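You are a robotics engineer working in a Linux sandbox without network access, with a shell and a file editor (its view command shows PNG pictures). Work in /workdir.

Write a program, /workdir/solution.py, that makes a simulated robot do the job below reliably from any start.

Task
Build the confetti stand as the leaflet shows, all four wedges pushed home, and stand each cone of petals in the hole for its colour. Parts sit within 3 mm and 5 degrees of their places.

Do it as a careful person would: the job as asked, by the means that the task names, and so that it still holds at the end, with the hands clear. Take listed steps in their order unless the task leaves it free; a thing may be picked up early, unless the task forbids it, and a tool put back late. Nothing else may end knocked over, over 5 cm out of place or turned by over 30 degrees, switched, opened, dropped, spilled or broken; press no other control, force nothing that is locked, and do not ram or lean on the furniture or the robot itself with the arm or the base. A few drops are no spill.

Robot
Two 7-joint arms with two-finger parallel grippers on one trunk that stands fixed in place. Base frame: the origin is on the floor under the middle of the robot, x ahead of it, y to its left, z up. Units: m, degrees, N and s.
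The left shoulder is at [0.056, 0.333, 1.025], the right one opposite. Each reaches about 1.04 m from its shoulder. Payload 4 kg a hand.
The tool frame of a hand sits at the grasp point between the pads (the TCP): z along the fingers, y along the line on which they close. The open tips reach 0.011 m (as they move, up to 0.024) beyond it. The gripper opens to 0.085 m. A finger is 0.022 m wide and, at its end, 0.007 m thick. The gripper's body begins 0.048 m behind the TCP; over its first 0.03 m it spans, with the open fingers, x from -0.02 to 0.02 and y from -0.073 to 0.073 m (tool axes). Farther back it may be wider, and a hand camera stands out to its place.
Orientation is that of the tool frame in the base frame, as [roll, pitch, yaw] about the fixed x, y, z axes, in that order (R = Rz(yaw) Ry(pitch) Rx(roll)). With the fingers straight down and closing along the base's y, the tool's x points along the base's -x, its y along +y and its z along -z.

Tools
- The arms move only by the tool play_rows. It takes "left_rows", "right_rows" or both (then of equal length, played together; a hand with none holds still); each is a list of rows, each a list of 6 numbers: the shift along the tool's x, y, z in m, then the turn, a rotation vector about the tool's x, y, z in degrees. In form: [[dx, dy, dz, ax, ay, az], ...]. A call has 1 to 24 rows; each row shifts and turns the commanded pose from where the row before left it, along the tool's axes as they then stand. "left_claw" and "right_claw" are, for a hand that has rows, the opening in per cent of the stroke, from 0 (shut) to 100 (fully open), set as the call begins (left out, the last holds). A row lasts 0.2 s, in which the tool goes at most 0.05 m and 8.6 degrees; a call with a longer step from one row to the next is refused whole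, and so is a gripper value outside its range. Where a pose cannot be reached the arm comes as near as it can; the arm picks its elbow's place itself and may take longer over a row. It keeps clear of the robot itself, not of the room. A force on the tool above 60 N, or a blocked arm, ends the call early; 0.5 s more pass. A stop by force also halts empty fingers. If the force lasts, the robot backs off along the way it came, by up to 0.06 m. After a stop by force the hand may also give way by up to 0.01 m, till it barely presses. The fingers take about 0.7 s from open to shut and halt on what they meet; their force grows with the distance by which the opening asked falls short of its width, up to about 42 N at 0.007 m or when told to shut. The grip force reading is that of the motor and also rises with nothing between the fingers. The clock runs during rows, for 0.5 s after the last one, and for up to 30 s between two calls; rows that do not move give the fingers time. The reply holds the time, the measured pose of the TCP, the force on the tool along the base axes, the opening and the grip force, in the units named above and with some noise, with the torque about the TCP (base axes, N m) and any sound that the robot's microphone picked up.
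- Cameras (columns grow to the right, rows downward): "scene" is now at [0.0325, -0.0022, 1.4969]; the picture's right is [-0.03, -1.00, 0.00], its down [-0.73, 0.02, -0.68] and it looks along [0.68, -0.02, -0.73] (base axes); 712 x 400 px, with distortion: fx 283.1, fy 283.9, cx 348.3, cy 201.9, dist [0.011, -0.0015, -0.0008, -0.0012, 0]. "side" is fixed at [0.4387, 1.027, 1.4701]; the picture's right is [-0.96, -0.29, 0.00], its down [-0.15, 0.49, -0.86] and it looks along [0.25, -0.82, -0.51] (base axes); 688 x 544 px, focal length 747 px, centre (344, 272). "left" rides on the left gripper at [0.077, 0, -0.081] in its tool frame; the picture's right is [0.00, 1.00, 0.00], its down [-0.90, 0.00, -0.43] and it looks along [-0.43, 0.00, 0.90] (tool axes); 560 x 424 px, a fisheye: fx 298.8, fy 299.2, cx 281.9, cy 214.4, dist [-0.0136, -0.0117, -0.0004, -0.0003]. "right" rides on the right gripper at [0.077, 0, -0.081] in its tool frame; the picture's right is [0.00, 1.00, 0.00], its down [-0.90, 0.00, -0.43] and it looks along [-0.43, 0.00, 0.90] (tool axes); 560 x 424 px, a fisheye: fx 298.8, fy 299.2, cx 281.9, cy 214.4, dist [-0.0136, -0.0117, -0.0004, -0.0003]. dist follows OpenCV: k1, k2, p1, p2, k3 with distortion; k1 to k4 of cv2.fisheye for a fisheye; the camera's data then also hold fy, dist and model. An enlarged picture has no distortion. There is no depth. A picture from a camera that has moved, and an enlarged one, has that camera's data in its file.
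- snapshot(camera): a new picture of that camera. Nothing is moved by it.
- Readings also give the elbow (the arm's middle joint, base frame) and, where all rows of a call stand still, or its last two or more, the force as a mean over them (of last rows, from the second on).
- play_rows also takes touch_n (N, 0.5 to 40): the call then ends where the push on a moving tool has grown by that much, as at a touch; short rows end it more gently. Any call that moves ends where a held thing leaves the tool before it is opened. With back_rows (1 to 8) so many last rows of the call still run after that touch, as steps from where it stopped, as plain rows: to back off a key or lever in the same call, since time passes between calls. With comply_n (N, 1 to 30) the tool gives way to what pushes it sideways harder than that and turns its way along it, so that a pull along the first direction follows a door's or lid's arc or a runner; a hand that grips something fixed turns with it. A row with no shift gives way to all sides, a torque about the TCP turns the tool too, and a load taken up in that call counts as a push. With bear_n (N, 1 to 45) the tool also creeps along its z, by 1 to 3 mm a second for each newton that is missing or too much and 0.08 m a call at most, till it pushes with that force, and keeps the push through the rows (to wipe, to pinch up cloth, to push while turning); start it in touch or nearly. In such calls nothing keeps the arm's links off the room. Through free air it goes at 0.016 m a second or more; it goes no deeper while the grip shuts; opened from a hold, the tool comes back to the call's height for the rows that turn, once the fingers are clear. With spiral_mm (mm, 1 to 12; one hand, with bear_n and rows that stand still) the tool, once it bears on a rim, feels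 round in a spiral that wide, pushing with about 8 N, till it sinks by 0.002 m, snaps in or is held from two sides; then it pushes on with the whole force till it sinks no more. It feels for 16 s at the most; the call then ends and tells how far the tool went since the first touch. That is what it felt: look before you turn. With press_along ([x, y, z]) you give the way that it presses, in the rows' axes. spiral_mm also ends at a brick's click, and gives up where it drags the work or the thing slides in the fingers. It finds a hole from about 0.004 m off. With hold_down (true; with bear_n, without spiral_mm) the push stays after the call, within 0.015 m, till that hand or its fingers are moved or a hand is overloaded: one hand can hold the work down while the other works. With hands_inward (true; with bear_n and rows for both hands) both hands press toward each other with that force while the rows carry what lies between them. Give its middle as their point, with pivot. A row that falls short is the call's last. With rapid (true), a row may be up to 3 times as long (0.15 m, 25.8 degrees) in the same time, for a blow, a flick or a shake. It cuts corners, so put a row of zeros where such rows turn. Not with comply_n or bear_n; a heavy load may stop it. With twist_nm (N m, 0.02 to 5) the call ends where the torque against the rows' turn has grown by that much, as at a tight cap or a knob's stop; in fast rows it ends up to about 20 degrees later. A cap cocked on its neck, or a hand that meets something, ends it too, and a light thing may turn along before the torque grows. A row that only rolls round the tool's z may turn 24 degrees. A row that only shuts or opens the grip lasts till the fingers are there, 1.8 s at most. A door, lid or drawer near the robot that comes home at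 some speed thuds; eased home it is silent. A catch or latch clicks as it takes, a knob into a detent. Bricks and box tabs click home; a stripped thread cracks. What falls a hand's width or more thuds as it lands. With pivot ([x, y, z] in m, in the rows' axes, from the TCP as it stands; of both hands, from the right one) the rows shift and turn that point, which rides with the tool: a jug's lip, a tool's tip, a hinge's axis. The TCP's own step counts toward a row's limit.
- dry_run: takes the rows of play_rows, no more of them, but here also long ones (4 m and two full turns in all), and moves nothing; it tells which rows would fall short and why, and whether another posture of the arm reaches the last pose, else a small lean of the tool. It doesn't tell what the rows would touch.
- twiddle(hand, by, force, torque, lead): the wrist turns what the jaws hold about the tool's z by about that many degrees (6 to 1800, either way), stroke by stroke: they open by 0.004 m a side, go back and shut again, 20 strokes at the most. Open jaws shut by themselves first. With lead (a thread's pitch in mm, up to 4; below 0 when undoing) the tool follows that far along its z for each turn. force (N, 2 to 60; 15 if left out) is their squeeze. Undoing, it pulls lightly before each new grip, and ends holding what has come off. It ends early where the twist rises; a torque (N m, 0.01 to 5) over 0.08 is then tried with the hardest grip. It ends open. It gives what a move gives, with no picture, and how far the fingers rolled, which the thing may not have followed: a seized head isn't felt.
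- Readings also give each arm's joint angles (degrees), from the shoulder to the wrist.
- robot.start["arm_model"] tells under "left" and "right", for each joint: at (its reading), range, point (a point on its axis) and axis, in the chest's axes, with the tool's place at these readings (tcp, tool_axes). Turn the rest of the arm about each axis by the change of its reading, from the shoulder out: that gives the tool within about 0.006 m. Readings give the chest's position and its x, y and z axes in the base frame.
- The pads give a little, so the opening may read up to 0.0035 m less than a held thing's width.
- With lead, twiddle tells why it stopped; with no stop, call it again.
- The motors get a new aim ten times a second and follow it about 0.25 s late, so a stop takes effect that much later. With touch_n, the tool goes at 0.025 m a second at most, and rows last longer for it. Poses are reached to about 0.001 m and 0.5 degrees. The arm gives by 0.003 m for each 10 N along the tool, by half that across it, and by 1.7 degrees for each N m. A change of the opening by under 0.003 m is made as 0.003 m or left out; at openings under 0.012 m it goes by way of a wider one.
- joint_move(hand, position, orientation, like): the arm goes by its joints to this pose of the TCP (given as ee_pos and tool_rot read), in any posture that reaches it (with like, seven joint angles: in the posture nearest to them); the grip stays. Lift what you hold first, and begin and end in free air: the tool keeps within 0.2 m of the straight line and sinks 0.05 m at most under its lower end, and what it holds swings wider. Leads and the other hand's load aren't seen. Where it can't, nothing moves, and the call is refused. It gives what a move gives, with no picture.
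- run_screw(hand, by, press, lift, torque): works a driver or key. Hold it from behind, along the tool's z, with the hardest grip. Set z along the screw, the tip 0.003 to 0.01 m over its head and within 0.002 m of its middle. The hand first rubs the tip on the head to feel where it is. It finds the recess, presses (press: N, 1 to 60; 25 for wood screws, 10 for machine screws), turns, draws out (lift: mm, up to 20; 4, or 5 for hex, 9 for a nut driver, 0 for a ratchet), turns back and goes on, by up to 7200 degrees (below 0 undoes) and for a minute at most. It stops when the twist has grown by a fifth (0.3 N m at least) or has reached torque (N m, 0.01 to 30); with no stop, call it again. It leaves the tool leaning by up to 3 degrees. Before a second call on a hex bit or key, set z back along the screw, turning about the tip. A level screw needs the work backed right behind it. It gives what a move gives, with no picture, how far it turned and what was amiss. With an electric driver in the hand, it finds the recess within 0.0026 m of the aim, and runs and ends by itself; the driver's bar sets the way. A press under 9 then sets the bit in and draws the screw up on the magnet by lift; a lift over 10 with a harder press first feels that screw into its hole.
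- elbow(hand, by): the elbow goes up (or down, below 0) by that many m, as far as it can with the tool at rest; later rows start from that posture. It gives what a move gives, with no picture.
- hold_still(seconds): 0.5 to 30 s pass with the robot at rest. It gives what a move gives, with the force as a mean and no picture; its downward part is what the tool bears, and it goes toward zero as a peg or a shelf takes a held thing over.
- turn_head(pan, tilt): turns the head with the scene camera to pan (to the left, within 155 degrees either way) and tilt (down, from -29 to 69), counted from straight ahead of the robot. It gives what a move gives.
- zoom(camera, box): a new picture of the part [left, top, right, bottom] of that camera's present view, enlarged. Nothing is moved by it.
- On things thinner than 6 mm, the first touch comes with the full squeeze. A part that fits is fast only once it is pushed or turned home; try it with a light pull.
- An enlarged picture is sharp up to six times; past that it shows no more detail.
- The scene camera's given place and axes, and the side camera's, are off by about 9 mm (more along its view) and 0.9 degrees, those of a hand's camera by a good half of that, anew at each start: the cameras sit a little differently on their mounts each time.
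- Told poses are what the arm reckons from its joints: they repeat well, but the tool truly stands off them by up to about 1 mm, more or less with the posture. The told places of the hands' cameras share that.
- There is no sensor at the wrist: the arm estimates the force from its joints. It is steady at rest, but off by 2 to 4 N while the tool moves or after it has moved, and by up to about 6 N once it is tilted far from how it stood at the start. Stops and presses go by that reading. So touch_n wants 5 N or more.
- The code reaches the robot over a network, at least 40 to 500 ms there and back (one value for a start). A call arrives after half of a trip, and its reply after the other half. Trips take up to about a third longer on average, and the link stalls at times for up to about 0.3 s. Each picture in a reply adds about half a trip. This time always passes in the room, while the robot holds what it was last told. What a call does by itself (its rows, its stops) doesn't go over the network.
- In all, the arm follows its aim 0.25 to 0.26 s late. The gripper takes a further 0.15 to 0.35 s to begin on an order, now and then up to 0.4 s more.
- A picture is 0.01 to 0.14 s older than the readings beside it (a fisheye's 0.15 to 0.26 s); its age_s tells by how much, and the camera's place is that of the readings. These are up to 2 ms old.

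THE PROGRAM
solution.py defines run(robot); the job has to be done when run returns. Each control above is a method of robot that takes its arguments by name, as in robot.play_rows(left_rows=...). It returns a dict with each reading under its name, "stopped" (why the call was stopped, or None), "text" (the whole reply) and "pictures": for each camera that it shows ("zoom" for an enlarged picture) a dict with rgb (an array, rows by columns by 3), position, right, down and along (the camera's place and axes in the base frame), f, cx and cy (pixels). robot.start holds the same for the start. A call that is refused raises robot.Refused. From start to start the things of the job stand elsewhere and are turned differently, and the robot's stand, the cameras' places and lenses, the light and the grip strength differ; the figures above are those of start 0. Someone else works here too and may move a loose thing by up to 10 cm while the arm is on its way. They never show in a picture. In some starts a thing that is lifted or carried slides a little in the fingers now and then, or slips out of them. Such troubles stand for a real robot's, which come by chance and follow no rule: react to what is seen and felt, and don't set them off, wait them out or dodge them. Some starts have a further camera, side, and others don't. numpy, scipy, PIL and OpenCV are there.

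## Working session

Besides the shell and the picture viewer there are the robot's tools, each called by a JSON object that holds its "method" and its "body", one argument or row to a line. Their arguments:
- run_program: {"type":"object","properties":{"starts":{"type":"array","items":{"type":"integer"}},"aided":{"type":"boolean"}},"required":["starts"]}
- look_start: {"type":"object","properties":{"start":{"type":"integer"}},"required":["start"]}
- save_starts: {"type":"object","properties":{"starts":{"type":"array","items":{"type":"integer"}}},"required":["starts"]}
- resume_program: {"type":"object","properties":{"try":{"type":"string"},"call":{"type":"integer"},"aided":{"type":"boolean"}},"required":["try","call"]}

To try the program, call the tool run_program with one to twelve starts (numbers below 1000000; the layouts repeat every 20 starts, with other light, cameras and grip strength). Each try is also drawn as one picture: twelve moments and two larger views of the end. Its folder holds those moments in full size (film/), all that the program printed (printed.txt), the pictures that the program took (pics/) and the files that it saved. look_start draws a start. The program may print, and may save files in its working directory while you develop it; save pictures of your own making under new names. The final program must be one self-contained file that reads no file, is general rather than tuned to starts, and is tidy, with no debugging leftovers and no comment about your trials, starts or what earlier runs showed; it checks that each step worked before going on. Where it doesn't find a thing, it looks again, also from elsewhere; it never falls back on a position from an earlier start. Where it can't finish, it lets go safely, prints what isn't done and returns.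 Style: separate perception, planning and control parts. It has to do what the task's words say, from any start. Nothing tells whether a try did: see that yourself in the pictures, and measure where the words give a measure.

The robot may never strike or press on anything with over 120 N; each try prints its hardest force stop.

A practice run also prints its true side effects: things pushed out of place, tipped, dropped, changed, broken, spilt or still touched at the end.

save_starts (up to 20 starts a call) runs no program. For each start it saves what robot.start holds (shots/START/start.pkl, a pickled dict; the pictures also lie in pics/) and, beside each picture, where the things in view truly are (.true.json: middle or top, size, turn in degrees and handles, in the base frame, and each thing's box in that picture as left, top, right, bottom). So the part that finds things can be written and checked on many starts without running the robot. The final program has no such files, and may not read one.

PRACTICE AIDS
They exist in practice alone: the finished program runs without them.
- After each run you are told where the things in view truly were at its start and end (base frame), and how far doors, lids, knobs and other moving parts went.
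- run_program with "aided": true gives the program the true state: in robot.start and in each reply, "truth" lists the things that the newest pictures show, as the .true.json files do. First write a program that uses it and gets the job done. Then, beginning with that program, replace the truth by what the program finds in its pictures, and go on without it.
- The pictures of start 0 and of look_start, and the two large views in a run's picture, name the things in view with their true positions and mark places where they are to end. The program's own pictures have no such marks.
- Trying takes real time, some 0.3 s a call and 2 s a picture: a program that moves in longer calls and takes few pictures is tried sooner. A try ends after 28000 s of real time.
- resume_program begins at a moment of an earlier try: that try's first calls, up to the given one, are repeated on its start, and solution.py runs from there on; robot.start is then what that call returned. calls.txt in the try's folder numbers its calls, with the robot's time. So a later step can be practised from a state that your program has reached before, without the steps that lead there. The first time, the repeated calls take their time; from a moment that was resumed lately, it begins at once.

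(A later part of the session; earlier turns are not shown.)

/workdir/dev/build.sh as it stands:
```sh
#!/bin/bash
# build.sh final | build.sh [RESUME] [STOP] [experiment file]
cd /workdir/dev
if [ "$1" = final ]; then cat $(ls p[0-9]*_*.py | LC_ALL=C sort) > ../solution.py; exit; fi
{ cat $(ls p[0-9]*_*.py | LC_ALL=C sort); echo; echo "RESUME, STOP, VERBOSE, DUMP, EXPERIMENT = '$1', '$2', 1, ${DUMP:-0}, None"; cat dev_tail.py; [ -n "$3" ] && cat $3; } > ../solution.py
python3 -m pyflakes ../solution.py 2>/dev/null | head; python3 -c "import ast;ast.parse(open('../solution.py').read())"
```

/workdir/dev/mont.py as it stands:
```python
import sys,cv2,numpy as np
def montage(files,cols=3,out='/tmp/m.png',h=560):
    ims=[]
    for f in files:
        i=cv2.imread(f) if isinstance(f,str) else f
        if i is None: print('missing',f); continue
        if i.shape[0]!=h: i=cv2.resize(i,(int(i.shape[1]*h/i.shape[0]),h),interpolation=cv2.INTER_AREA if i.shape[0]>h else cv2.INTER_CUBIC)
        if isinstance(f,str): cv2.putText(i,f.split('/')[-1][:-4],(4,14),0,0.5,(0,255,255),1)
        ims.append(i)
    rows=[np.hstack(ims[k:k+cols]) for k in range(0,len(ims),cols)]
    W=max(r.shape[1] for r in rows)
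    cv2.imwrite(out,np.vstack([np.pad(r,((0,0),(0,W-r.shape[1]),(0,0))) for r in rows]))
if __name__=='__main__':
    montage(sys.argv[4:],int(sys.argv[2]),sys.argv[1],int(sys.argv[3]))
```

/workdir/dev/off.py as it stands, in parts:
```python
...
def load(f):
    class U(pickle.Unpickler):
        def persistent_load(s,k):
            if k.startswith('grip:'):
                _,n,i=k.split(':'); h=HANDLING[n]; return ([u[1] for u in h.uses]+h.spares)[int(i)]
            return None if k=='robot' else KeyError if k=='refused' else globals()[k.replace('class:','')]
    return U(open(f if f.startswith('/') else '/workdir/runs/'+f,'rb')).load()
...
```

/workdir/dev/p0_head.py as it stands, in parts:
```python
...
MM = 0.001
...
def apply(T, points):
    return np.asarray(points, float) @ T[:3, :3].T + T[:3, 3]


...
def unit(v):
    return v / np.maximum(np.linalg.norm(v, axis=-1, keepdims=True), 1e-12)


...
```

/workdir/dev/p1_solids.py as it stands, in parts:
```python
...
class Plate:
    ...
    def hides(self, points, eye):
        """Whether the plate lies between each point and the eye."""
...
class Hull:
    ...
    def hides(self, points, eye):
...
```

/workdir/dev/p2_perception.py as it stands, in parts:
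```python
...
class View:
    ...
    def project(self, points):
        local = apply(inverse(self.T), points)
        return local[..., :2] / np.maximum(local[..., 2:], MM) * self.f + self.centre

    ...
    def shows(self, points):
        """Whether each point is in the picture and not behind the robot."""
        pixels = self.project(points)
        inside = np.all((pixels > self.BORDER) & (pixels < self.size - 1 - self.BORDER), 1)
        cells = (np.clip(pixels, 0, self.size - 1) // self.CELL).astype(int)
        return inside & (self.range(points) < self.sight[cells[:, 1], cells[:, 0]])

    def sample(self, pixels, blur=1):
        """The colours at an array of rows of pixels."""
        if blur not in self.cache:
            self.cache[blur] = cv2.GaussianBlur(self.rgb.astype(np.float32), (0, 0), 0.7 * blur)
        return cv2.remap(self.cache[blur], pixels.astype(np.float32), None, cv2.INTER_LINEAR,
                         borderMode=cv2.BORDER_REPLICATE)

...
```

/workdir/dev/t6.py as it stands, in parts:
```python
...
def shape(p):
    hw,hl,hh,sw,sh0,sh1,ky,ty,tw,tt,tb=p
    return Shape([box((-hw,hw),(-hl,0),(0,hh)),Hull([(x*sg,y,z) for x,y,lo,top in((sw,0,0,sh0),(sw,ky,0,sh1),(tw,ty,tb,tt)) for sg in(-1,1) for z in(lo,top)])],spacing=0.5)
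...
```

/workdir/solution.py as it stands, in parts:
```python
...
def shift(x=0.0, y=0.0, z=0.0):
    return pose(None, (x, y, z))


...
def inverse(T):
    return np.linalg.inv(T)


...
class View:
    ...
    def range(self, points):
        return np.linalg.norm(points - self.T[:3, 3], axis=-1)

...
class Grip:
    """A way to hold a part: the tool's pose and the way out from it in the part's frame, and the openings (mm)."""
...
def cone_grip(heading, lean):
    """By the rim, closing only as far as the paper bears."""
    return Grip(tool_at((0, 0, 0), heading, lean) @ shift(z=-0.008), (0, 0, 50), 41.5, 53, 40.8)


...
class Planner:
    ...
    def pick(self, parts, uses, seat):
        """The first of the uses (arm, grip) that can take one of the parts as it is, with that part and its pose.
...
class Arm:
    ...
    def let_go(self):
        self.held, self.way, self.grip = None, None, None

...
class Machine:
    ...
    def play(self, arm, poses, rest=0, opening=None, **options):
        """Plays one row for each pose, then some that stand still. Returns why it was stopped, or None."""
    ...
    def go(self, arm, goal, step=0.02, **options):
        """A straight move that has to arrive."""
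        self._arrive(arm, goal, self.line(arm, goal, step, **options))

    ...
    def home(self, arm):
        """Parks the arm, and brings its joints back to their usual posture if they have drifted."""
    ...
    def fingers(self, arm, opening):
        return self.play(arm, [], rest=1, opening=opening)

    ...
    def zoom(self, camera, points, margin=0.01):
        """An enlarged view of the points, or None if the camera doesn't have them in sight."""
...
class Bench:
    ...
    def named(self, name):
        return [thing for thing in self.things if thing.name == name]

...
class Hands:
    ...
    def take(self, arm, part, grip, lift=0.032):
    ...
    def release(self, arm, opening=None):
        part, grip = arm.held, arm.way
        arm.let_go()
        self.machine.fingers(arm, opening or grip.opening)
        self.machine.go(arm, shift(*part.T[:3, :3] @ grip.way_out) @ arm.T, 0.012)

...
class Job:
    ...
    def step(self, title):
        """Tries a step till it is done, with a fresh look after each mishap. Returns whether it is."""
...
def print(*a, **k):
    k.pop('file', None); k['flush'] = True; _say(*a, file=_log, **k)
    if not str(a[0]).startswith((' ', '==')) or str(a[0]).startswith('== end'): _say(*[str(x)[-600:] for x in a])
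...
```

```bash
cd /workdir; cut -c1-240 runs/007_start0/printed.txt | head -50; grep -n -i "cone\|crush" runs/016_start5/printed.txt | cut -c1-200| head; ls runs/01[5-8]*/ | grep -v "^[mtcfv][a-z]*[0-9]" | head -40; grep -h "claw': 4[4-9]" runs/01[5-9]*/log.txt | cut -c1-200 | head -20
```

```text
t=1.0 left [0.3656, 0.69, 1.0798] [180.0, 0.0, -180.0] q [-53.3, 22.4, -5.4, 72.3, 2.1, 85.4, -131.9] F [2.2, -1.1, -1.4] gap 0.0852 0.1 None []
t=3.6 left [0.3654, 0.69, 1.0799] [-179.9, 0.0, 48.1] q [-82.2, 33.2, -61.0, 71.0, 28.7, 91.3, -21.6] F [0.7, -2.4, 0.0] gap 0.0852 0.0 None []
t=4.4 right [0.427, -0.1711, 1.0804] [180.0, 0.1, 179.9] q [-10.2, 17.2, -45.6, 85.1, 12.3, 82.7, 144.3] F [0.2, -0.8, 0.5] gap 0.0852 0.0 None []
t=7.0 right [0.4271, -0.1706, 1.0801] [179.8, 0.0, 35.5] q [70.6, 18.8, 65.8, 87.7, -17.0, 84.5, 31.1] F [0.6, -1.7, 0.0] gap 0.0852 0.0 None []
t=11.7 GO dt=4.7 dq=77 left [0.4001, 0.5999, 1.1004] [-179.9, -19.7, 0.1] q [-35.5, 6.3, 15.3, 93.3, -18.0, 68.7, 55.3] want [-34.   6.  18.  94. -19.  69.  56.] e 0.0000 None
t=17.1 GO dt=5.4 dq=102 right [0.4001, -0.6005, 1.0999] [-179.8, -19.9, 0.0] q [-31.7, 6.5, 20.2, 93.4, -19.1, 69.0, 56.7] want [-34.   6.  18.  94. -19.  69.  56.] e 0.0000 None
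t=22.4 GO dt=4.2 dq=49 left [0.6023, 0.3497, 1.0641] [179.9, -35.6, -0.1] q [-2.3, 10.0, 1.3, 103.1, -4.6, 31.4, 6.8] want [ -5.  10.  -1. 103.  -3.  31.   5.] e 0.0000 None
t=29.6 GO dt=5.1 dq=92 left [0.5344, 0.4722, 0.9921] [179.9, -65.6, -39.8] q [-94.8, 70.9, -85.9, 109.6, 15.7, 29.6, 65.7] want [-95.  71. -86. 110.  16.  30.  65.] e 0.0000 None
t=38.1 GO dt=6.4 dq=88 left [0.6499, 0.5207, 1.0083] [-180.0, -60.2, -79.8] q [-45.7, 72.3, -37.9, 21.6, -22.5, 109.4, 101.3] want [-45.  73. -37.  21. -23. 110. 101.] e 0.0000 None
t=50.0 GO dt=9.8 dq=175 left [0.7032, 0.2998, 1.0017] [-179.4, -80.4, -0.5] q [5.9, 37.8, 1.1, 127.2, -5.5, -65.4, 0.9] want [  6.  38.   1. 127.  -5. -66.   1.] e 0.0000 None
t=53.6 left [0.7033, 0.3, 1.0019] [-179.3, -80.4, -0.5] q [5.8, 37.8, 1.1, 127.2, -5.5, -65.4, 0.9] F [-0.7, -2.2, -1.1] gap 0.0564 0.0 None []
t=58.9 GO dt=5.3 dq=89 left [0.5553, 0.3712, 0.9835] [179.8, -35.0, -19.8] q [-45.9, 17.1, -35.3, 114.2, -23.3, 23.9, 53.3] want [-46.  17. -35. 114. -23.  24.  53.] e 0.0000 None
t=61.0 left [0.5562, 0.3724, 0.8633] [-179.7, -34.8, -20.1] q [-44.9, 34.4, -38.0, 123.1, -21.7, -0.6, 59.2] F [2.4, -2.7, -1.0] gap 0.0564 0.0 None []
t=63.4 left [0.5552, 0.3717, 0.8635] [179.8, -35.0, -19.8] q [-45.6, 34.7, -38.7, 123.3, -21.6, -0.6, 59.2] F [0.8, -3.2, -0.4] gap 0.0564 0.1 None []
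t=64.8 left [0.5553, 0.3717, 0.8634] [179.8, -35.0, -19.8] q [-45.6, 34.7, -38.7, 123.2, -21.6, -0.6, 59.2] F [0.7, -3.2, -0.5] gap 0.0452 0.2 None []
t=67.3 left [0.5553, 0.3717, 0.8634] [179.8, -35.0, -19.8] q [-45.6, 34.7, -38.7, 123.2, -21.6, -0.6, 59.2] F [0.7, -3.2, -0.4] gap 0.0424 0.0 None []
t=69.8 left [0.5552, 0.3718, 0.8635] [179.8, -35.0, -19.8] q [-45.6, 34.7, -38.7, 123.2, -21.6, -0.6, 59.2] F [1.0, -3.4, -0.4] gap 0.0408 4.4 None []
t=71.6 left [0.5553, 0.3715, 0.8673] [179.9, -35.2, -20.0] q [-45.9, 34.2, -39.1, 123.3, -21.6, -0.4, 59.1] F [-0.6, -3.7, -1.4] gap 0.0388 0.0 stopped in row 1 (left hand): the held thing left the tool; the commanded pose is now the measur
t=73.8 left [0.5541, 0.3717, 0.9878] [179.9, -35.2, -20.0] q [-47.5, 16.8, -37.0, 114.1, -22.4, 24.2, 52.6] F [0.0, -1.5, -1.0] gap 0.0388 0.1 None []
[([0.63, 0.387, 0.802], -77.0, 0), ([0.717, 0.334, 0.802], -26.0, 0), ([0.56, 0.371, 0.801], 23.0, 1), ([0.663, 0.247, 0.802], 73.0, 0), ([0.787, 0.35, 0.802], 124.0, 0)]
t=79.0 left [0.5558, 0.3717, 0.866] [179.9, -35.2, -20.0] q [-45.9, 34.5, -39.0, 123.2, -20.2, -0.4, 57.9] F [1.0, -2.0, 0.3] gap 0.0388 0.6 None []
t=80.3 left [0.5559, 0.3717, 0.8659] [179.9, -35.2, -20.0] q [-45.9, 34.5, -39.0, 123.2, -20.2, -0.5, 57.9] F [1.2, -1.7, 0.1] gap 0.0556 0.0 None []
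t=82.3 left [0.5563, 0.3722, 1.0165] [179.9, -35.2, -20.0] q [-45.8, 13.7, -34.1, 110.8, -23.3, 30.2, 51.9] F [0.7, -2.0, 0.2] gap 0.0556 0.1 None []
t=85.6 GO dt=3.3 dq=49 left [0.5504, 0.3502, 1.1006] [-179.9, -20.2, -0.1] q [-5.2, 10.1, -2.5, 88.7, -0.6, 61.1, 3.2] want [-3. 10.  0. 89. -1. 61.  4.] e 0.0000 None
t=88.6 GO dt=3.0 dq=45 right [0.6223, -0.4394, 1.0038] [-179.9, -35.4, -0.3] q [-25.4, 19.0, -12.2, 103.6, -11.6, 23.8, 24.1] want [-26.  19. -13. 104. -11.  24.  24.] e 0.0000 None
t=95.3 GO dt=4.6 dq=67 right [0.5401, -0.4977, 0.9093] [180.0, -65.4, 20.0] q [-92.7, 66.3, -66.6, 125.6, 46.0, -8.9, 33.5] want [-93.  66. -66. 125.  49.  -9.  31.] e 0.0000 None
t=103.8 GO dt=6.4 dq=116 right [0.6022, -0.2794, 0.9951] [179.7, -50.7, 0.0] q [23.3, 14.5, 16.7, 126.0, -17.5, -10.6, 9.5] want [ 23.  14.  17. 126. -15. -10.   7.] e 0.0000 None
t=110.6 GO dt=4.7 dq=74 right [0.4994, -0.1506, 0.8865] [-179.9, -65.5, 60.0] q [-49.7, 61.9, -54.9, 132.1, 56.5, -22.0, 25.4] want [-50.  62. -55. 132.  56. -22.  26.] e 0.0000 None
t=120.1 GO dt=7.4 dq=146 right [0.4865, -0.0196, 0.9575] [-179.8, -40.3, -0.1] q [95.7, 32.0, 60.6, 113.8, 1.9, 19.1, -48.5] want [ 96.  32.  61. 114.   1.  19. -48.] e 0.0000 None
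t=127.2 GO dt=5.0 dq=92 right [0.6504, -0.3002, 1.0505] [179.9, -24.8, -0.1] q [3.8, 22.1, 0.3, 83.2, 1.9, 50.0, -4.6] want [ 4. 22. -0. 84.  2. 49. -5.] e 0.0000 None
arrived [-0.4 -0.3 -0.6] [-0.  -0.2 -0.1]
  still [-0.6  0.1 -0.1] [ 0.09 -0.2   0.04]
  still [-0.6  0.1 -0.2] [ 0.09 -0.2   0.04]
  still [-0.6  0.1 -0.2] [ 0.09 -0.2   0.04]
  corr [-0.1  0.1 -0.4] [ 0.09 -0.2   0.04]
  corr [ 0.2  0.2 -0.3] [0.09 0.3  0.04]
  corr [ 0.2 -0.   0.6] [-0.36 -0.2   0.03]
  corr [-0.2 -0.1 -0.4] [ 0.09 -0.2   0.04]
arrived [-0.4 -0.4  0.1] [0.09 0.4  0.04]
  still [-0.4 -0.4  0.1] [0.09 0.3  0.04]
  still [-0.4 -0.4  0.1] [0.09 0.3  0.04]
  still [-0.4 -0.4  0.1] [0.09 0.3  0.04]
  corr [ 0.2  0.2 -0.4] [ 0.09 -0.1   0.04]
  corr [0.5 0.3 0.1] [ 0.09 -0.2   0.04]
  corr [-0.4 -0.4  0.1] [-0.36  0.3   0.03]
  corr [-0.6  0.4  0.4] [0.09 0.3  0.04]
arrived [-0.3 -0.4 -0.2] [ 0.18 -0.2   0.08]
  still [-0.4 -0.3 -0.7] [ 0.09 -0.2   0.04]
  still [-0.4 -0.3 -0.6] [ 0.09 -0.2   0.04]
  still [-0.4 -0.3 -0.6] [ 0.09 -0.2   0.04]
25:  MEASURE #38 ['s'] tray:0.45/267 cone:0.67/132[ 1.7  1.5  0.3 -0.2  0.  -0.3] cone:0.70/132[-1.1 -0.4 -0.3 -0.   0.  -0.3] cone:0.80/132[-0.6  0.8 -0.  -0.3  0.  -0.3] cone:0.29/132[-0.6 -0.3 -0.2
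runs/015_start0/:
calls.txt
film
film.png
pics
printed.txt
solution.py

runs/016_start0/:
calls.txt
film
film.png
pics
printed.txt
solution.py

runs/016_start5/:
calls.txt
film
film.png
pics
printed.txt
solution.py

runs/017_start0/:
calls.txt
film
film.png
log.txt
pics
printed.txt
solution.py

runs/018_start0/:
calls.txt
film
film.png
log.txt
pics
printed.txt
  #280 t=442 play_ r n=1 {'right_claw': 47.1} p=[ 794.8 -160.   928.6] F=[ 0.4 -1.   0.7] M=[ 0.22 -0.02  0.  ] gap=39.6/0.0 q=[ 32  48  30  71 -24  32   0]  
  #328 t=522 play_ r n=1 {'right_claw': 47.1} p=[ 730.  -159.8  887.7] F=[ 1.  -0.1  0.4] M=[0.04 0.15 0.05] gap=40.0/0.1 q=[ 37  44  30  89 -28  19   4]  
  #278 t=407 play_ r n=1 {'right_claw': 47.1} p=[ 824.5 -153.5  928.4] F=[ 1.1 -0.8  3. ] M=[0.13 0.25 0.42] gap=40.3/0.1 q=[ 27  58  39  46 -35  59   5]  
  #311 t=457 play_ r n=1 {'right_claw': 47.1} p=[ 759.  -159.   888.2] F=[ 0.4 -0.4  1.4] M=[0.17 0.14 0.26] gap=40.3/0.0 q=[ 35  52  41  70 -39  46  14]  
  #347 t=516 play_ l n=1 {'left_claw': 47.1} p=[799.1 126.8 929.7] F=[-2.7 -0.3 -0.6] M=[ 0.11 -0.45  0.04] gap=40.0/0.1 q=[ 26  54  19  49  -7  55 -20]  
  #393 t=601 play_ l n=1 {'left_claw': 47.1} p=[734.6 121.1 889.1] F=[-2.4 -1.3  0.7] M=[ 0.33 -0.34  0.08] gap=40.3/0.0 q=[ 29  47  14  70   1  41 -28]  
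  #456 t=697 play_ l n=1 {'left_claw': 48.0} p=[671.9 427.2 862.3] F=[-1.5  0.4  0.2] M=[ 0.29 -0.19 -0.04] gap=41.5/0.2 q=[-25  41  -3 113  61 -30 -29]  
  #483 t=745 play_ l n=1 {'left_claw': 48.0} p=[650.2 327.9 863.5] F=[-2.3 -0.7 -0.2] M=[ 0.19 -0.34 -0.08] gap=41.5/2.1 q=[-28  39 -30 114 -22  -7  48]  
  #249 t=367 play_ r n=1 {'right_claw': 47.1} p=[ 810.4 -158.8  929.4] F=[0.8 0.9 0.1] M=[-0.07  0.02 -0.08] gap=40.5/0.0 q=[ 28  55  37  51 -31  56   3]  
  #282 t=414 play_ r n=1 {'right_claw': 47.1} p=[ 745.7 -162.2  889.7] F=[0.1 0.5 0.5] M=[-0.14  0.04  0.02] gap=40.5/0.1 q=[ 35  49  38  74 -35  42  10]  
  #318 t=468 play_ l n=1 {'left_claw': 47.1} p=[797.1 121.4 928.8] F=[1.5 0.7 0.6] M=[-0.02  0.17  0.13] gap=40.5/0.1 q=[ 28  54  22  50 -11  55 -16]  
  #353 t=524 play_ l n=1 {'left_claw': 47.1} p=[731.8 119.1 889.9] F=[ 2.1  1.7 -0.4] M=[-0.16  0.21 -0.05] gap=40.5/0.1 q=[ 33  47  22  72  -9  40 -18]  
  #428 t=621 play_ l n=1 {'left_claw': 48.0} p=[739.8 403.3 863.4] F=[1.3 0.9 0.8] M=[ 0.09  0.03 -0.02] gap=41.6/0.3 q=[-36  50 -37  93  39  10  -2]  
  #445 t=651 play_ l n=1 {'left_claw': 48.0} p=[767.7 305.4 864.7] F=[ 0.6  0.6 -0.5] M=[-0.09 -0.05 -0.05] gap=41.3/1.2 q=[-19  48 -27  90  43   9 -18]  
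  #462 t=680 play_ l n=1 {'left_claw': 48.0} p=[704.9 340.9 863.4] F=[ 1.8 -0.5  1.3] M=[0.07 0.16 0.02] gap=41.3/1.3 q=[-24  43 -26 102  38   1 -12]  
  #487 t=716 play_ l n=1 {'left_claw': 48.0} p=[606.8 313.5 864.4] F=[0.4 0.4 0. ] M=[-0.06 -0.15  0.01] gap=41.6/1.1 q=[-32  37 -36 121 -27 -12  52]  
  #285 t=369 play_ r n=1 {'right_claw': 47.1} p=[ 830.3 -159.2  929.1] F=[-0.6 -1.1  0.1] M=[ 0.11 -0.22  0.09] gap=40.2/0.0 q=[ 22  57  26  44 -21  57  -1]  
  #326 t=424 play_ r n=1 {'right_claw': 47.1} p=[ 764.9 -162.6  888.9] F=[ 0.1 -1.4 -1.1] M=[ 0.04 -0.09  0.09] gap=40.2/0.1 q=[ 25  49  19  68 -14  41  -3]  
  #365 t=481 play_ l n=1 {'left_claw': 47.1} p=[810.4 122.4 929.1] F=[-3.2 -0.5  3.7] M=[ 0.05 -0.25  0.11] gap=40.6/0.0 q=[ 27  56  25  45 -14  57 -16]  
  #399 t=533 play_ l n=1 {'left_claw': 47.1} p=[745.4 117.9 889.4] F=[-3.3 -1.6 -0.3] M=[ 0.14 -0.52  0.12] gap=39.8/0.0 q=[ 34  49  25  68 -14  42 -16]  
```

```bash
cd /workdir; python3 - <<'E'
import pickle
for n in ('0596','0613','0641'):
    t,e=pickle.load(open(f'runs/021_start11/tr{n}.pkl','rb'))
    print(n,[(x['centre'],x['yaw'],x['tilt']) for x in t if x['name']=='confetti cone'])
E
cat > dev/x_cone.py <<'E'
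def EXPERIMENT(job):
    job.step('finding the kit')
    m, arm, r = job.machine, job.machine.left, job.machine.robot
    cones = sorted(job.bench.named('cone'), key=lambda c: (round(c.T[0, 3] / .03), c.T[1, 3]))
    ims = []
    for c, sq in zip(cones, (40.8, 40.6, 40.4, 40.2, 40.0, 39.8, 39.6, 39.4, 39.2, 39.0)):
        try:
            uses = [(arm, Grip(cone_grip(h, l).T, (0, 0, 50), 41.5, 53, sq)) for l in (40, 30, 50) for h in (-30, 0)]
            a, grip, part, part.T = job.planner.pick([c], uses, c.T)
            job.hands.take(arm, c, grip, 0.06)
            fs = []
            for _ in range(4):
                m.play(arm, [], rest=1); fs.append(r.last['left_gripper_force'])
            v = m.zoom('left', c.corners); ims.append(cv2.resize(v.rgb[:, :, ::-1], (280, 212)))
            print('SQ', sq, round(arm.gap * 1000, 1), fs, (c.origin[:2, 3] * 1000).round())
            m.go(arm, shift(z=.001) @ c.origin @ inverse(arm.grip), .008); job.hands.release(arm, 0.047); c.T = c.origin
        except Mishap as e:
            print('SQ', sq, e); c.lost_at = None
            if arm.held: arm.let_go()
            m.fingers(arm, .053); m.go(arm, shift(z=.05) @ arm.T)
            v = m.zoom('left', c.corners); ims.append(cv2.resize(v.rgb[:, :, ::-1], (280, 212)))
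    m.home(arm)
    cv2.imwrite('cones.jpg', np.vstack([np.hstack(ims[:5]), np.hstack(ims[5:])]))
E
dev/build.sh "" "" x_cone.py; tail -3 solution.py
```

```text
0596 [([0.823, 0.045, 0.865], -90.0, 1), ([0.71, 0.354, 0.802], -41.0, 0), ([0.824, -0.1, 0.865], 9.0, 1), ([0.759, -0.052, 0.825], 59.0, 0), ([0.782, 0.353, 0.802], 109.0, 0)]
0613 [([0.823, 0.045, 0.865], -90.0, 1), ([0.71, 0.354, 0.802], -41.0, 0), ([0.824, -0.1, 0.865], 9.0, 1), ([0.759, -0.052, 0.825], 59.0, 0), ([0.782, 0.353, 0.802], 109.0, 0)]
0641 [([0.823, 0.045, 0.865], -90.0, 1), ([0.71, 0.354, 0.802], -39.0, 1), ([0.824, -0.1, 0.865], 9.0, 1), ([0.759, -0.052, 0.825], 59.0, 0), ([0.782, 0.353, 0.802], 109.0, 0)]
            v = m.zoom('left', c.corners); ims.append(cv2.resize(v.rgb[:, :, ::-1], (280, 212)))
    m.home(arm)
    cv2.imwrite('cones.jpg', np.vstack([np.hstack(ims[:5]), np.hstack(ims[5:])]))
```

{"method": "run_program", "body": {
  "starts": [3,12,13,14],
  "aided": true
}}

```text
start 3: the program ran to its end; ended at 305 s after 191 calls; force stops 0; side effects: none; picture: runs/022_start3/film.png
truly, at the start (base frame, m): stand base middle [0.783, -0.019, 0.751], turned -87.0 degrees; stand side middle [0.721, -0.242, 0.845], turned -84.0 degrees; stand side middle [0.727, -0.302, 0.845], turned -84.0 degrees; front rail middle [0.703, -0.404, 0.761], turned -12.0 degrees; sign board middle [0.693, -0.453, 0.772], turned -12.0 degrees; cone shelf middle [0.528, 0.0, 0.758], turned -88.0 degrees; locking wedge middle [0.515, -0.245, 0.747], turned 88.0 degrees; locking wedge middle [0.527, -0.3, 0.747], turned -96.0 degrees; cone shelf middle [0.614, 0.003, 0.758], turned -88.0 degrees; locking wedge middle [0.574, -0.253, 0.747], turned 82.0 degrees; locking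 wedge middle [0.563, -0.311, 0.747], turned -92.0 degrees; confetti cone middle [0.681, 0.438, 0.802], turned -119.0 degrees; confetti cone middle [0.708, 0.34, 0.802], turned -69.0 degrees; confetti cone middle [0.618, 0.473, 0.802], turned -19.0 degrees; confetti cone middle [0.61, 0.312, 0.802], turned 31.0 degrees; confetti cone middle [0.771, 0.304, 0.802], turned 81.0 degrees
truly, at the end (base frame, m): stand base middle [0.783, -0.019, 0.751], turned -87.0 degrees; stand side middle [0.721, -0.242, 0.845], turned -84.0 degrees; stand side middle [0.727, -0.302, 0.845], turned -84.0 degrees; front rail middle [0.703, -0.404, 0.761], turned -12.0 degrees; sign board middle [0.693, -0.453, 0.772], turned -12.0 degrees; cone shelf middle [0.528, 0.0, 0.758], turned -88.0 degrees; locking wedge middle [0.515, -0.245, 0.747], turned 88.0 degrees; locking wedge middle [0.527, -0.3, 0.747], turned -96.0 degrees; cone shelf middle [0.614, 0.003, 0.758], turned -88.0 degrees; locking wedge middle [0.574, -0.253, 0.747], turned 82.0 degrees; locking wedge middle [0.563, -0.311, 0.747], turned -92.0 degrees; confetti cone middle [0.681, 0.438, 0.802], turned -119.0 degrees; confetti cone middle [0.708, 0.34, 0.802], turned -67.0 degrees; confetti cone middle [0.619, 0.473, 0.802], turned -22.0 degrees; confetti cone middle [0.61, 0.312, 0.802], turned 31.0 degrees; confetti cone middle [0.77, 0.304, 0.802], turned 83.0 degrees
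SQ 40.8 41.6 [1.0, 0.4, 0.7, 0.4] [548. 347.]
SQ 40.6 41.3 [1.0, 1.6, 1.6, 1.3] [584. 411.]
SQ 40.4 41.6 [2.4, 1.4, 2.1, 2.2] [611. 312.]
SQ 40.2 41.3 [2.2, 2.3, 2.0, 2.2] [619. 474.]
SQ 40.0 41.3 [2.4, 2.0, 1.9, 1.9] [674. 277.]
SQ 39.8 41.3 [2.2, 2.5, 2.4, 2.2] [647. 376.]
SQ 39.6 41.6 [2.3, 3.0, 2.7, 2.3] [682. 438.]
SQ 39.4 41.3 [1.8, 1.6, 2.2, 2.2] [710. 340.]
SQ 39.2 41.3 [3.5, 3.1, 3.6, 3.3] [746. 403.]
SQ 39.0 41.3 [3.4, 3.5, 3.8, 3.5] [773. 305.]
== end t=304 calls=191 real=454 left: 20

start 12: the program ran to its end; ended at 301 s after 191 calls; force stops 0; side effects: none; picture: runs/022_start12/film.png
truly, at the start (base frame, m): stand base middle [0.791, -0.012, 0.751], turned -94.0 degrees; stand side middle [0.859, -0.237, 0.845], turned -82.0 degrees; stand side middle [0.868, -0.296, 0.845], turned -82.0 degrees; front rail middle [0.779, -0.367, 0.761], turned -2.0 degrees; sign board middle [0.777, -0.417, 0.772], turned -2.0 degrees; cone shelf middle [0.538, -0.031, 0.758], turned -94.0 degrees; locking wedge middle [0.527, -0.253, 0.747], turned 93.0 degrees; locking wedge middle [0.658, -0.314, 0.747], turned -90.0 degrees; cone shelf middle [0.624, -0.036, 0.758], turned -94.0 degrees; locking wedge middle [0.612, -0.257, 0.747], turned 84.0 degrees; locking wedge middle [0.688, -0.242, 0.747], turned -108.0 degrees; confetti cone middle [0.629, 0.392, 0.802], turned -97.0 degrees; confetti cone middle [0.691, 0.311, 0.802], turned -47.0 degrees; confetti cone middle [0.558, 0.401, 0.802], turned 3.0 degrees; confetti cone middle [0.611, 0.249, 0.802], turned 53.0 degrees; confetti cone middle [0.763, 0.302, 0.802], turned 103.0 degrees
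truly, at the end (base frame, m): stand base middle [0.791, -0.012, 0.751], turned -94.0 degrees; stand side middle [0.859, -0.237, 0.845], turned -82.0 degrees; stand side middle [0.868, -0.296, 0.845], turned -82.0 degrees; front rail middle [0.779, -0.367, 0.761], turned -2.0 degrees; sign board middle [0.777, -0.417, 0.772], turned -2.0 degrees; cone shelf middle [0.538, -0.031, 0.758], turned -94.0 degrees; locking wedge middle [0.527, -0.253, 0.747], turned 93.0 degrees; locking wedge middle [0.658, -0.314, 0.747], turned -90.0 degrees; cone shelf middle [0.624, -0.036, 0.758], turned -94.0 degrees; locking wedge middle [0.612, -0.257, 0.747], turned 84.0 degrees; locking wedge middle [0.688, -0.242, 0.747], turned -108.0 degrees; confetti cone middle [0.629, 0.391, 0.802], turned -97.0 degrees; confetti cone middle [0.691, 0.31, 0.801], turned -45.0 degrees; confetti cone middle [0.558, 0.401, 0.802], turned 0.0 degrees; confetti cone middle [0.611, 0.249, 0.802], turned 53.0 degrees; confetti cone middle [0.763, 0.301, 0.801], turned 105.0 degrees
SQ 40.8 41.8 [0.4, 0.3, 0.6, 0.4] [539. 259.]
SQ 40.6 41.0 [0.9, 1.1, 1.2, 0.7] [549. 330.]
SQ 40.4 41.0 [0.4, 0.5, 1.0, 0.3] [558. 402.]
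SQ 40.2 41.8 [1.9, 1.4, 1.8, 1.6] [611. 249.]
SQ 40.0 41.0 [1.0, 1.5, 1.3, 1.7] [620. 321.]
SQ 39.8 41.8 [2.5, 2.2, 2.0, 2.0] [630. 393.]
SQ 39.6 41.0 [2.0, 1.4, 2.0, 1.6] [683. 241.]
SQ 39.4 40.0 [1.5, 1.0, 1.7, 1.5] [692. 312.]
SQ 39.2 41.0 [3.2, 3.0, 3.6, 3.1] [701. 384.]
SQ 39.0 40.7 [4.4, 5.0, 4.8, 4.4] [763. 303.]
== end t=301 calls=191 real=448 left: 20

start 13: the program ran to its end; ended at 301 s after 191 calls; force stops 0; side effects: none; picture: runs/022_start13/film.png
truly, at the start (base frame, m): stand base middle [0.796, -0.002, 0.751], turned -86.0 degrees; stand side middle [0.729, -0.223, 0.845], turned -92.0 degrees; stand side middle [0.726, -0.283, 0.845], turned -92.0 degrees; front rail middle [0.717, -0.388, 0.761], turned 10.0 degrees; sign board middle [0.726, -0.437, 0.772], turned 10.0 degrees; cone shelf middle [0.536, 0.016, 0.758], turned -93.0 degrees; locking wedge middle [0.527, -0.237, 0.747], turned 66.0 degrees; locking wedge middle [0.511, -0.335, 0.747], turned -82.0 degrees; cone shelf middle [0.622, 0.011, 0.758], turned -93.0 degrees; locking wedge middle [0.573, -0.243, 0.747], turned 104.0 degrees; locking wedge middle [0.6, -0.311, 0.747], turned -84.0 degrees; confetti cone middle [0.66, 0.424, 0.802], turned -75.0 degrees; confetti cone middle [0.748, 0.373, 0.802], turned -25.0 degrees; confetti cone middle [0.59, 0.406, 0.802], turned 25.0 degrees; confetti cone middle [0.696, 0.285, 0.802], turned 75.0 degrees; confetti cone middle [0.817, 0.391, 0.802], turned 125.0 degrees
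truly, at the end (base frame, m): stand base middle [0.796, -0.002, 0.751], turned -86.0 degrees; stand side middle [0.729, -0.223, 0.845], turned -92.0 degrees; stand side middle [0.726, -0.283, 0.845], turned -92.0 degrees; front rail middle [0.717, -0.388, 0.761], turned 10.0 degrees; sign board middle [0.726, -0.437, 0.772], turned 10.0 degrees; cone shelf middle [0.536, 0.016, 0.758], turned -93.0 degrees; locking wedge middle [0.527, -0.237, 0.747], turned 66.0 degrees; locking wedge middle [0.511, -0.335, 0.747], turned -82.0 degrees; cone shelf middle [0.622, 0.011, 0.758], turned -93.0 degrees; locking wedge middle [0.573, -0.243, 0.747], turned 104.0 degrees; locking wedge middle [0.6, -0.311, 0.747], turned -84.0 degrees; confetti cone middle [0.659, 0.423, 0.802], turned -75.0 degrees; confetti cone middle [0.748, 0.372, 0.802], turned -24.0 degrees; confetti cone middle [0.59, 0.405, 0.802], turned 22.0 degrees; confetti cone middle [0.696, 0.284, 0.802], turned 75.0 degrees; confetti cone middle [0.817, 0.391, 0.802], turned 126.0 degrees
SQ 40.8 41.6 [0.1, 0.2, 0.1, 0.4] [609. 337.]
SQ 40.6 41.2 [1.7, 1.8, 1.7, 1.3] [590. 406.]
SQ 40.4 41.6 [1.3, 0.7, 0.7, 0.8] [627. 267.]
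SQ 40.2 41.6 [2.3, 2.0, 2.3, 2.4] [660. 425.]
SQ 40.0 41.2 [1.9, 3.0, 2.5, 2.8] [697. 285.]
SQ 39.8 41.2 [2.1, 2.4, 2.3, 2.3] [679. 355.]
SQ 39.6 41.2 [3.1, 3.0, 3.3, 2.8] [730. 443.]
SQ 39.4 41.2 [3.0, 3.0, 3.4, 2.4] [748. 373.]
SQ 39.2 40.5 [1.9, 2.8, 2.1, 2.5] [766. 303.]
SQ 39.0 41.2 [3.9, 3.7, 4.0, 3.9] [817. 391.]
== end t=301 calls=191 real=451 left: 20

start 14: the program ran to its end; ended at 358 s after 191 calls; force stops 0; side effects: none; picture: runs/022_start14/film.png
truly, at the start (base frame, m): stand base middle [0.784, -0.013, 0.751], turned -92.0 degrees; stand side middle [0.805, -0.239, 0.845], turned -92.0 degrees; stand side middle [0.804, -0.299, 0.845], turned -92.0 degrees; front rail middle [0.757, -0.384, 0.761], turned 1.0 degrees; sign board middle [0.758, -0.434, 0.772], turned 1.0 degrees; cone shelf middle [0.536, -0.023, 0.758], turned -85.0 degrees; locking wedge middle [0.505, -0.282, 0.747], turned 91.0 degrees; locking wedge middle [0.663, -0.32, 0.747], turned -100.0 degrees; cone shelf middle [0.622, -0.016, 0.758], turned -85.0 degrees; locking wedge middle [0.638, -0.237, 0.747], turned 107.0 degrees; locking wedge middle [0.575, -0.248, 0.747], turned -113.0 degrees; confetti cone middle [0.61, 0.385, 0.802], turned -94.0 degrees; confetti cone middle [0.677, 0.308, 0.802], turned -44.0 degrees; confetti cone middle [0.538, 0.39, 0.802], turned 6.0 degrees; confetti cone middle [0.6, 0.241, 0.802], turned 56.0 degrees; confetti cone middle [0.748, 0.304, 0.802], turned 106.0 degrees
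truly, at the end (base frame, m): stand base middle [0.784, -0.013, 0.751], turned -92.0 degrees; stand side middle [0.805, -0.239, 0.845], turned -92.0 degrees; stand side middle [0.804, -0.299, 0.845], turned -92.0 degrees; front rail middle [0.757, -0.384, 0.761], turned 1.0 degrees; sign board middle [0.758, -0.434, 0.772], turned 1.0 degrees; cone shelf middle [0.536, -0.023, 0.758], turned -85.0 degrees; locking wedge middle [0.505, -0.282, 0.747], turned 91.0 degrees; locking wedge middle [0.663, -0.32, 0.747], turned -100.0 degrees; cone shelf middle [0.622, -0.016, 0.758], turned -85.0 degrees; locking wedge middle [0.638, -0.237, 0.747], turned 107.0 degrees; locking wedge middle [0.575, -0.248, 0.747], turned -113.0 degrees; confetti cone middle [0.61, 0.385, 0.802], turned -94.0 degrees; confetti cone middle [0.677, 0.309, 0.802], turned -43.0 degrees; confetti cone middle [0.538, 0.39, 0.802], turned 4.0 degrees; confetti cone middle [0.6, 0.242, 0.802], turned 56.0 degrees; confetti cone middle [0.75, 0.303, 0.802], turned 108.0 degrees
SQ 40.8 41.6 [0.3, 0.8, 0.1, 0.4] [529. 246.]
SQ 40.6 41.3 [1.2, 1.7, 1.1, 1.7] [534. 318.]
SQ 40.4 41.3 [1.0, 1.0, 0.8, 0.9] [539. 391.]
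SQ 40.2 41.6 [2.7, 2.3, 2.4, 2.5] [602. 241.]
SQ 40.0 41.3 [2.7, 2.2, 3.1, 2.9] [606. 313.]
SQ 39.8 41.3 [4.1, 3.0, 3.5, 3.3] [612. 386.]
SQ 39.6 41.3 [2.3, 3.2, 2.5, 3.2] [674. 237.]
SQ 39.4 41.3 [3.3, 3.3, 3.2, 3.0] [678. 309.]
SQ 39.2 41.3 [3.3, 3.1, 3.1, 3.8] [684. 382.]
SQ 39.0 41.3 [5.1, 5.0, 5.5, 5.3] [751. 304.]
== end t=358 calls=191 real=494 left: 20
```

```bash
cd /workdir; python3 - <<'E'
import cv2,numpy as np
a=cv2.imread('runs/022_start14/cones.jpg')
b=np.hstack([cv2.resize(cv2.imread(f'runs/007_start0/x_{n}.png'),(280,212)) for n in ('cone_at','cone_g42','cone_g39','cone_up','s_cone_back')])
cv2.imwrite('/tmp/a.jpg',np.vstack([a,b]))
E
```

```text
(no output)
```

View /tmp/a.jpg

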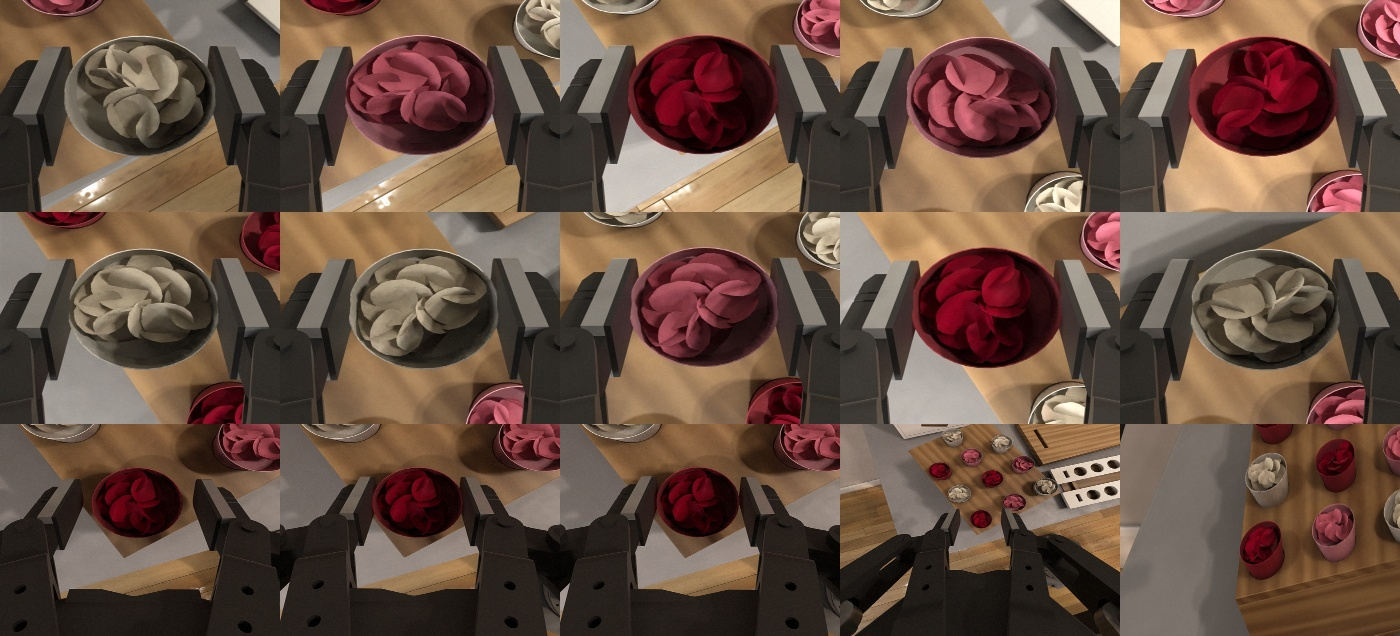

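```bash
cd /workdir; ls runs/020_start0/f0*.jpg runs/020_start8/f0*.jpg runs/021_start11/f0*.jpg; grep -h "FALLEN\|SEEK\|slipped" runs/020_start0/log.txt runs/020_start8/log.txt runs/021_start11/log.txt | cut -c1-160; python3 - <<'E'
import cv2,numpy as np
ims=[cv2.imread(f) for f in ('runs/020_start0/f0001.jpg','runs/020_start8/f0001.jpg','runs/021_start11/f0002.jpg')]
w=max(i.shape[1] for i in ims)
cv2.imwrite('/tmp/a.jpg',np.vstack([np.pad(i,((0,0),(0,w-i.shape[1]),(0,0))) for i in ims]))
E
```

```text
runs/020_start0/f0001.jpg
runs/020_start0/f0002.jpg
runs/020_start0/f0003.jpg
runs/020_start8/f0001.jpg
runs/020_start8/f0002.jpg
runs/020_start8/f0003.jpg
runs/020_start8/f0004.jpg
runs/020_start8/f0005.jpg
runs/020_start8/f0006.jpg
runs/021_start11/f0001.jpg
runs/021_start11/f0002.jpg
runs/021_start11/f0003.jpg
runs/021_start11/f0004.jpg
runs/021_start11/f0005.jpg
runs/021_start11/f0006.jpg
the sign: the sign slipped out of the fingers
  FALLEN 1 sign 0.68 [ 679.4 -463.2  748.    -4.2   -3.8  -99.2] ['scene', 'right'] (1s)
  SEEK sign True (7s)
  FALLEN 2 sign 0.47 [ 662.9 -465.2  747.5   -2.5    1.9   80.7] ['scene', 'right'] (1s)
  FALLEN 3 sign 0.68 [ 694.  -413.2  751.5   53.5  -63.    67.6] ['scene', 'right'] (49s)
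  SEEK sign True (70s)
the front rail: the rail slipped out of the fingers
  FALLEN 1 rail 0.75 [ 743.4 -415.2  746.    -4.5   -2.9  -83.9] ['scene', 'right'] (1s)
  SEEK rail True (7s)
  FALLEN 2 rail 0.83 [ 735.5 -395.4  748.4    3.4    3.5  -83.9] ['scene', 'right'] (1s)
  SEEK rail True (8s)
  FALLEN 3 rail 0.67 [ 752.  -414.5  746.6   -5.2   -3.8  -83.9] ['scene', 'right'] (1s)
  SEEK rail True (8s)
  FALLEN 4 rail 0.81 [ 751.7 -393.8  748.3    3.4    3.6  -83.9] ['scene', 'right'] (1s)
  SEEK rail True (9s)
  FALLEN 5 rail 0.69 [ 728.4 -415.7  746.7   -3.3   -1.7  -83.9] ['scene', 'right'] (1s)
  SEEK rail True (10s)
  FALLEN 6 rail 0.71 [ 739.8 -415.4  746.    -4.1   -2.6  -83.9] ['scene', 'right'] (1s)
  SEEK rail True (8s)
the upper left wedge: the wedge slipped out of the fingers
  FALLEN 1 wedge 0.57 [ 522.5 -284.7  747.7   75.6  -65.    75.6] ['scene', 'right'] (4s)
  SEEK_WEDGE wedge True (9s)
the sign: the sign slipped out of the fingers
  FALLEN 2 sign 0.93 [ 664.4 -453.3  747.5   -0.2    0.  -108.2] ['scene', 'right'] (1s)
  SEEK sign True (6s)
  FALLEN 3 cone 0.21 [741.8  34.5 881.   -1.7   2.5  -2.5] ['scene', 'left'] (1s)
  FALLEN 4 cone 0.36 [845.5 -11.6 882.3  -0.3   1.3  -0.8] ['scene', 'left'] (15s)
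  SEEK cone False (21s)
  FALLEN 5 cone 0.21 [740.8  34.2 881.1  -3.4   4.2 -12.8] ['scene', 'left'] (1s)
  FALLEN 6 cone 0.49 [838.6  96.4 896.   -0.9   4.6 -23.5] ['scene', 'left'] (14s)
  SEEK cone True (32s)
```

View /tmp/a.jpg

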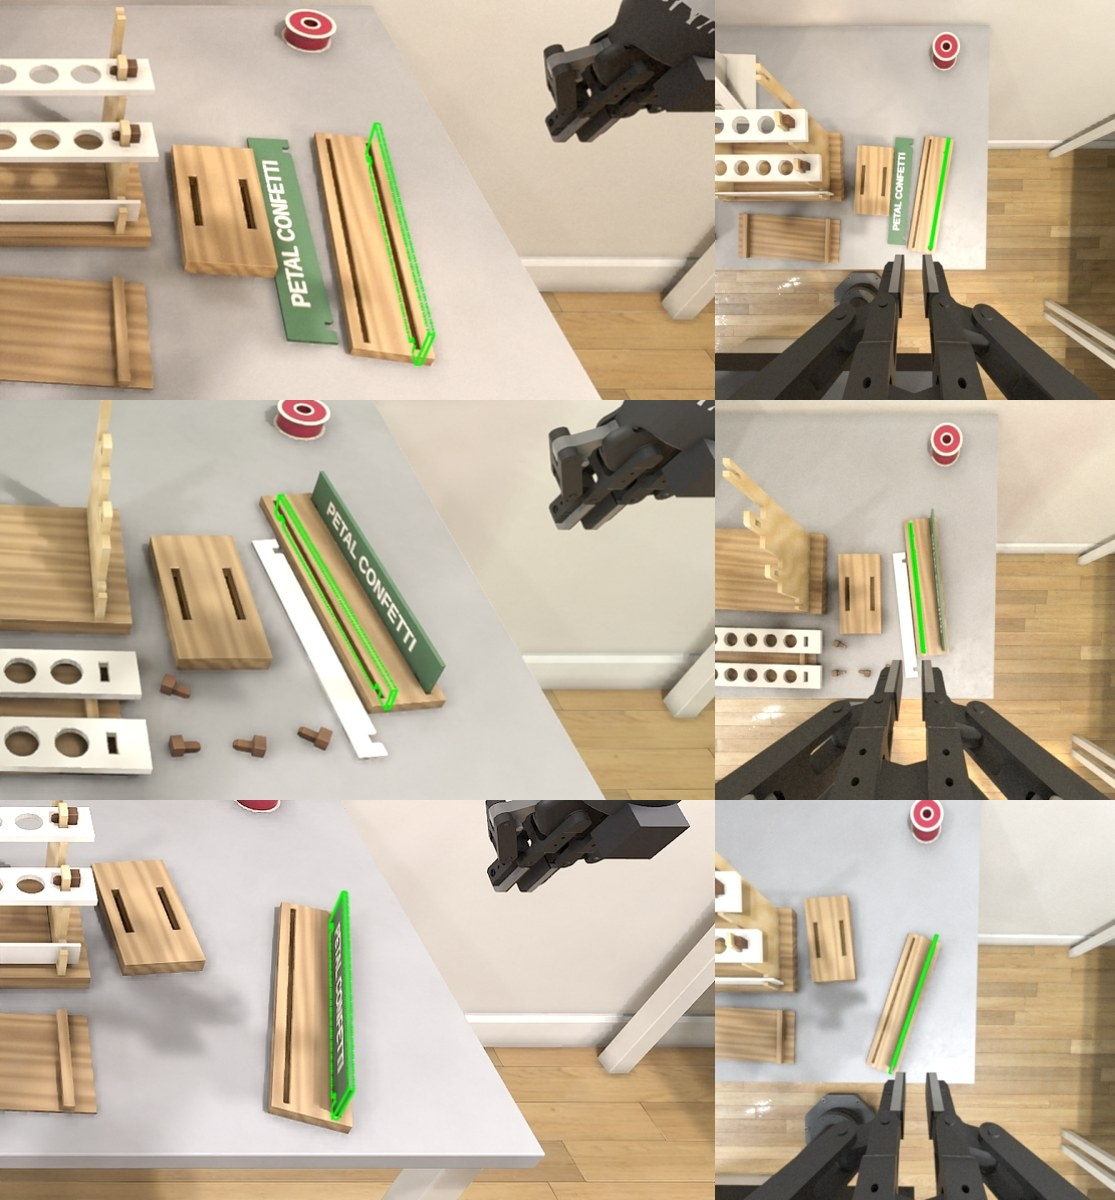

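```bash
cd /workdir/dev; cat > t18.py <<'E'
from off import *
def faces(view, thing, scenery, limit=300):
    shape=thing.shape; n=min(len(shape.points),600)
    normals=np.vstack([shape.face_a[:n],shape.face_b[:n]]); pts=np.vstack([shape.points[:n]-2.2*MM*shape.face_b[:n],shape.points[:n]-2.2*MM*shape.face_a[:n]])
    eye=view.T[:3,3]
    ok=np.sum(unit(apply(inverse(thing.T),eye)-pts)*normals,1)>0.35
    P=apply(thing.T,pts[ok]); L=apply(thing.T,pts[ok]+normals[ok]*2.5*MM)
    ok=view.shows(P); P,L=P[ok],L[ok]
    for o in scenery:
        if len(P): c=~o.shape.hides(o.T,L,eye); P,L=P[c],L[c]
    if len(P)<20: return None
    c=np.log(view.sample(view.project(P)[None])[0]+8)
    return np.c_[c[:,0]-c[:,1],c[:,2]-c[:,1],c[:,1]]
import collections,random
D=collections.defaultdict(list)
random.seed(1)
for run in sorted(glob.glob('/workdir/runs/02[01]_start*'))+sorted(glob.glob('/workdir/runs/019_start*')):
    fs=sorted(glob.glob(run+'/m0*.pkl'))
    ends=sorted(glob.glob(run+'/end*.pkl'))
    for f in fs[::3]:
        try: b,views,things,a,k=load(f)
        except Exception as e: continue
        for v in views:
            v.cache={}
            for t in things:
                c=faces(v,t,b.things)
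                if c is not None: D[t.name].append((run[-10:],v.camera,np.median(c,0),c[:,:2]))
pickle.dump(dict(D),open('/tmp/chroma.pkl','wb'))
for n,l in D.items():
    m=np.array([x[2] for x in l]); print(n,len(l),'rg',np.percentile(m[:,0],[1,5,50,95,99]),'bg',np.percentile(m[:,1],[1,5,50,95,99]))
E
time python3 t18.py
```

```text
rack 32 rg [0.194 0.224 0.268 0.333 0.339] bg [-0.483 -0.479 -0.417 -0.365 -0.304]
side 608 rg [0.131 0.147 0.188 0.259 0.29 ] bg [-0.505 -0.461 -0.379 -0.318 -0.299]
base 198 rg [0.131 0.193 0.27  0.35  0.38 ] bg [-0.542 -0.492 -0.412 -0.264 -0.157]
rail 132 rg [-0.006  0.001  0.046  0.116  0.254] bg [-0.396 -0.139 -0.088 -0.031 -0.007]
shelf 548 rg [0.004 0.016 0.052 0.107 0.126] bg [-0.149 -0.136 -0.096 -0.051 -0.031]
carrier 24 rg [0.066 0.179 0.233 0.293 0.318] bg [-0.448 -0.433 -0.333 -0.26  -0.119]
wedge 236 rg [0.15  0.209 0.357 0.47  0.529] bg [-0.467 -0.402 -0.309 -0.176 -0.148]
sign 103 rg [-0.421 -0.394 -0.32  -0.249  0.38 ] bg [-0.502 -0.388 -0.34  -0.208 -0.186]
holder 18 rg [0.21  0.212 0.24  0.305 0.33 ] bg [-0.446 -0.421 -0.384 -0.358 -0.351]
tray 30 rg [0.26  0.263 0.291 0.304 0.308] bg [-0.443 -0.441 -0.421 -0.405 -0.398]
cone 233 rg [0.053 0.062 0.478 1.178 1.219] bg [-0.211 -0.17   0.055  0.171  0.239]
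real	0m16.559s
user	0m12.108s
sys	0m2.446s
```

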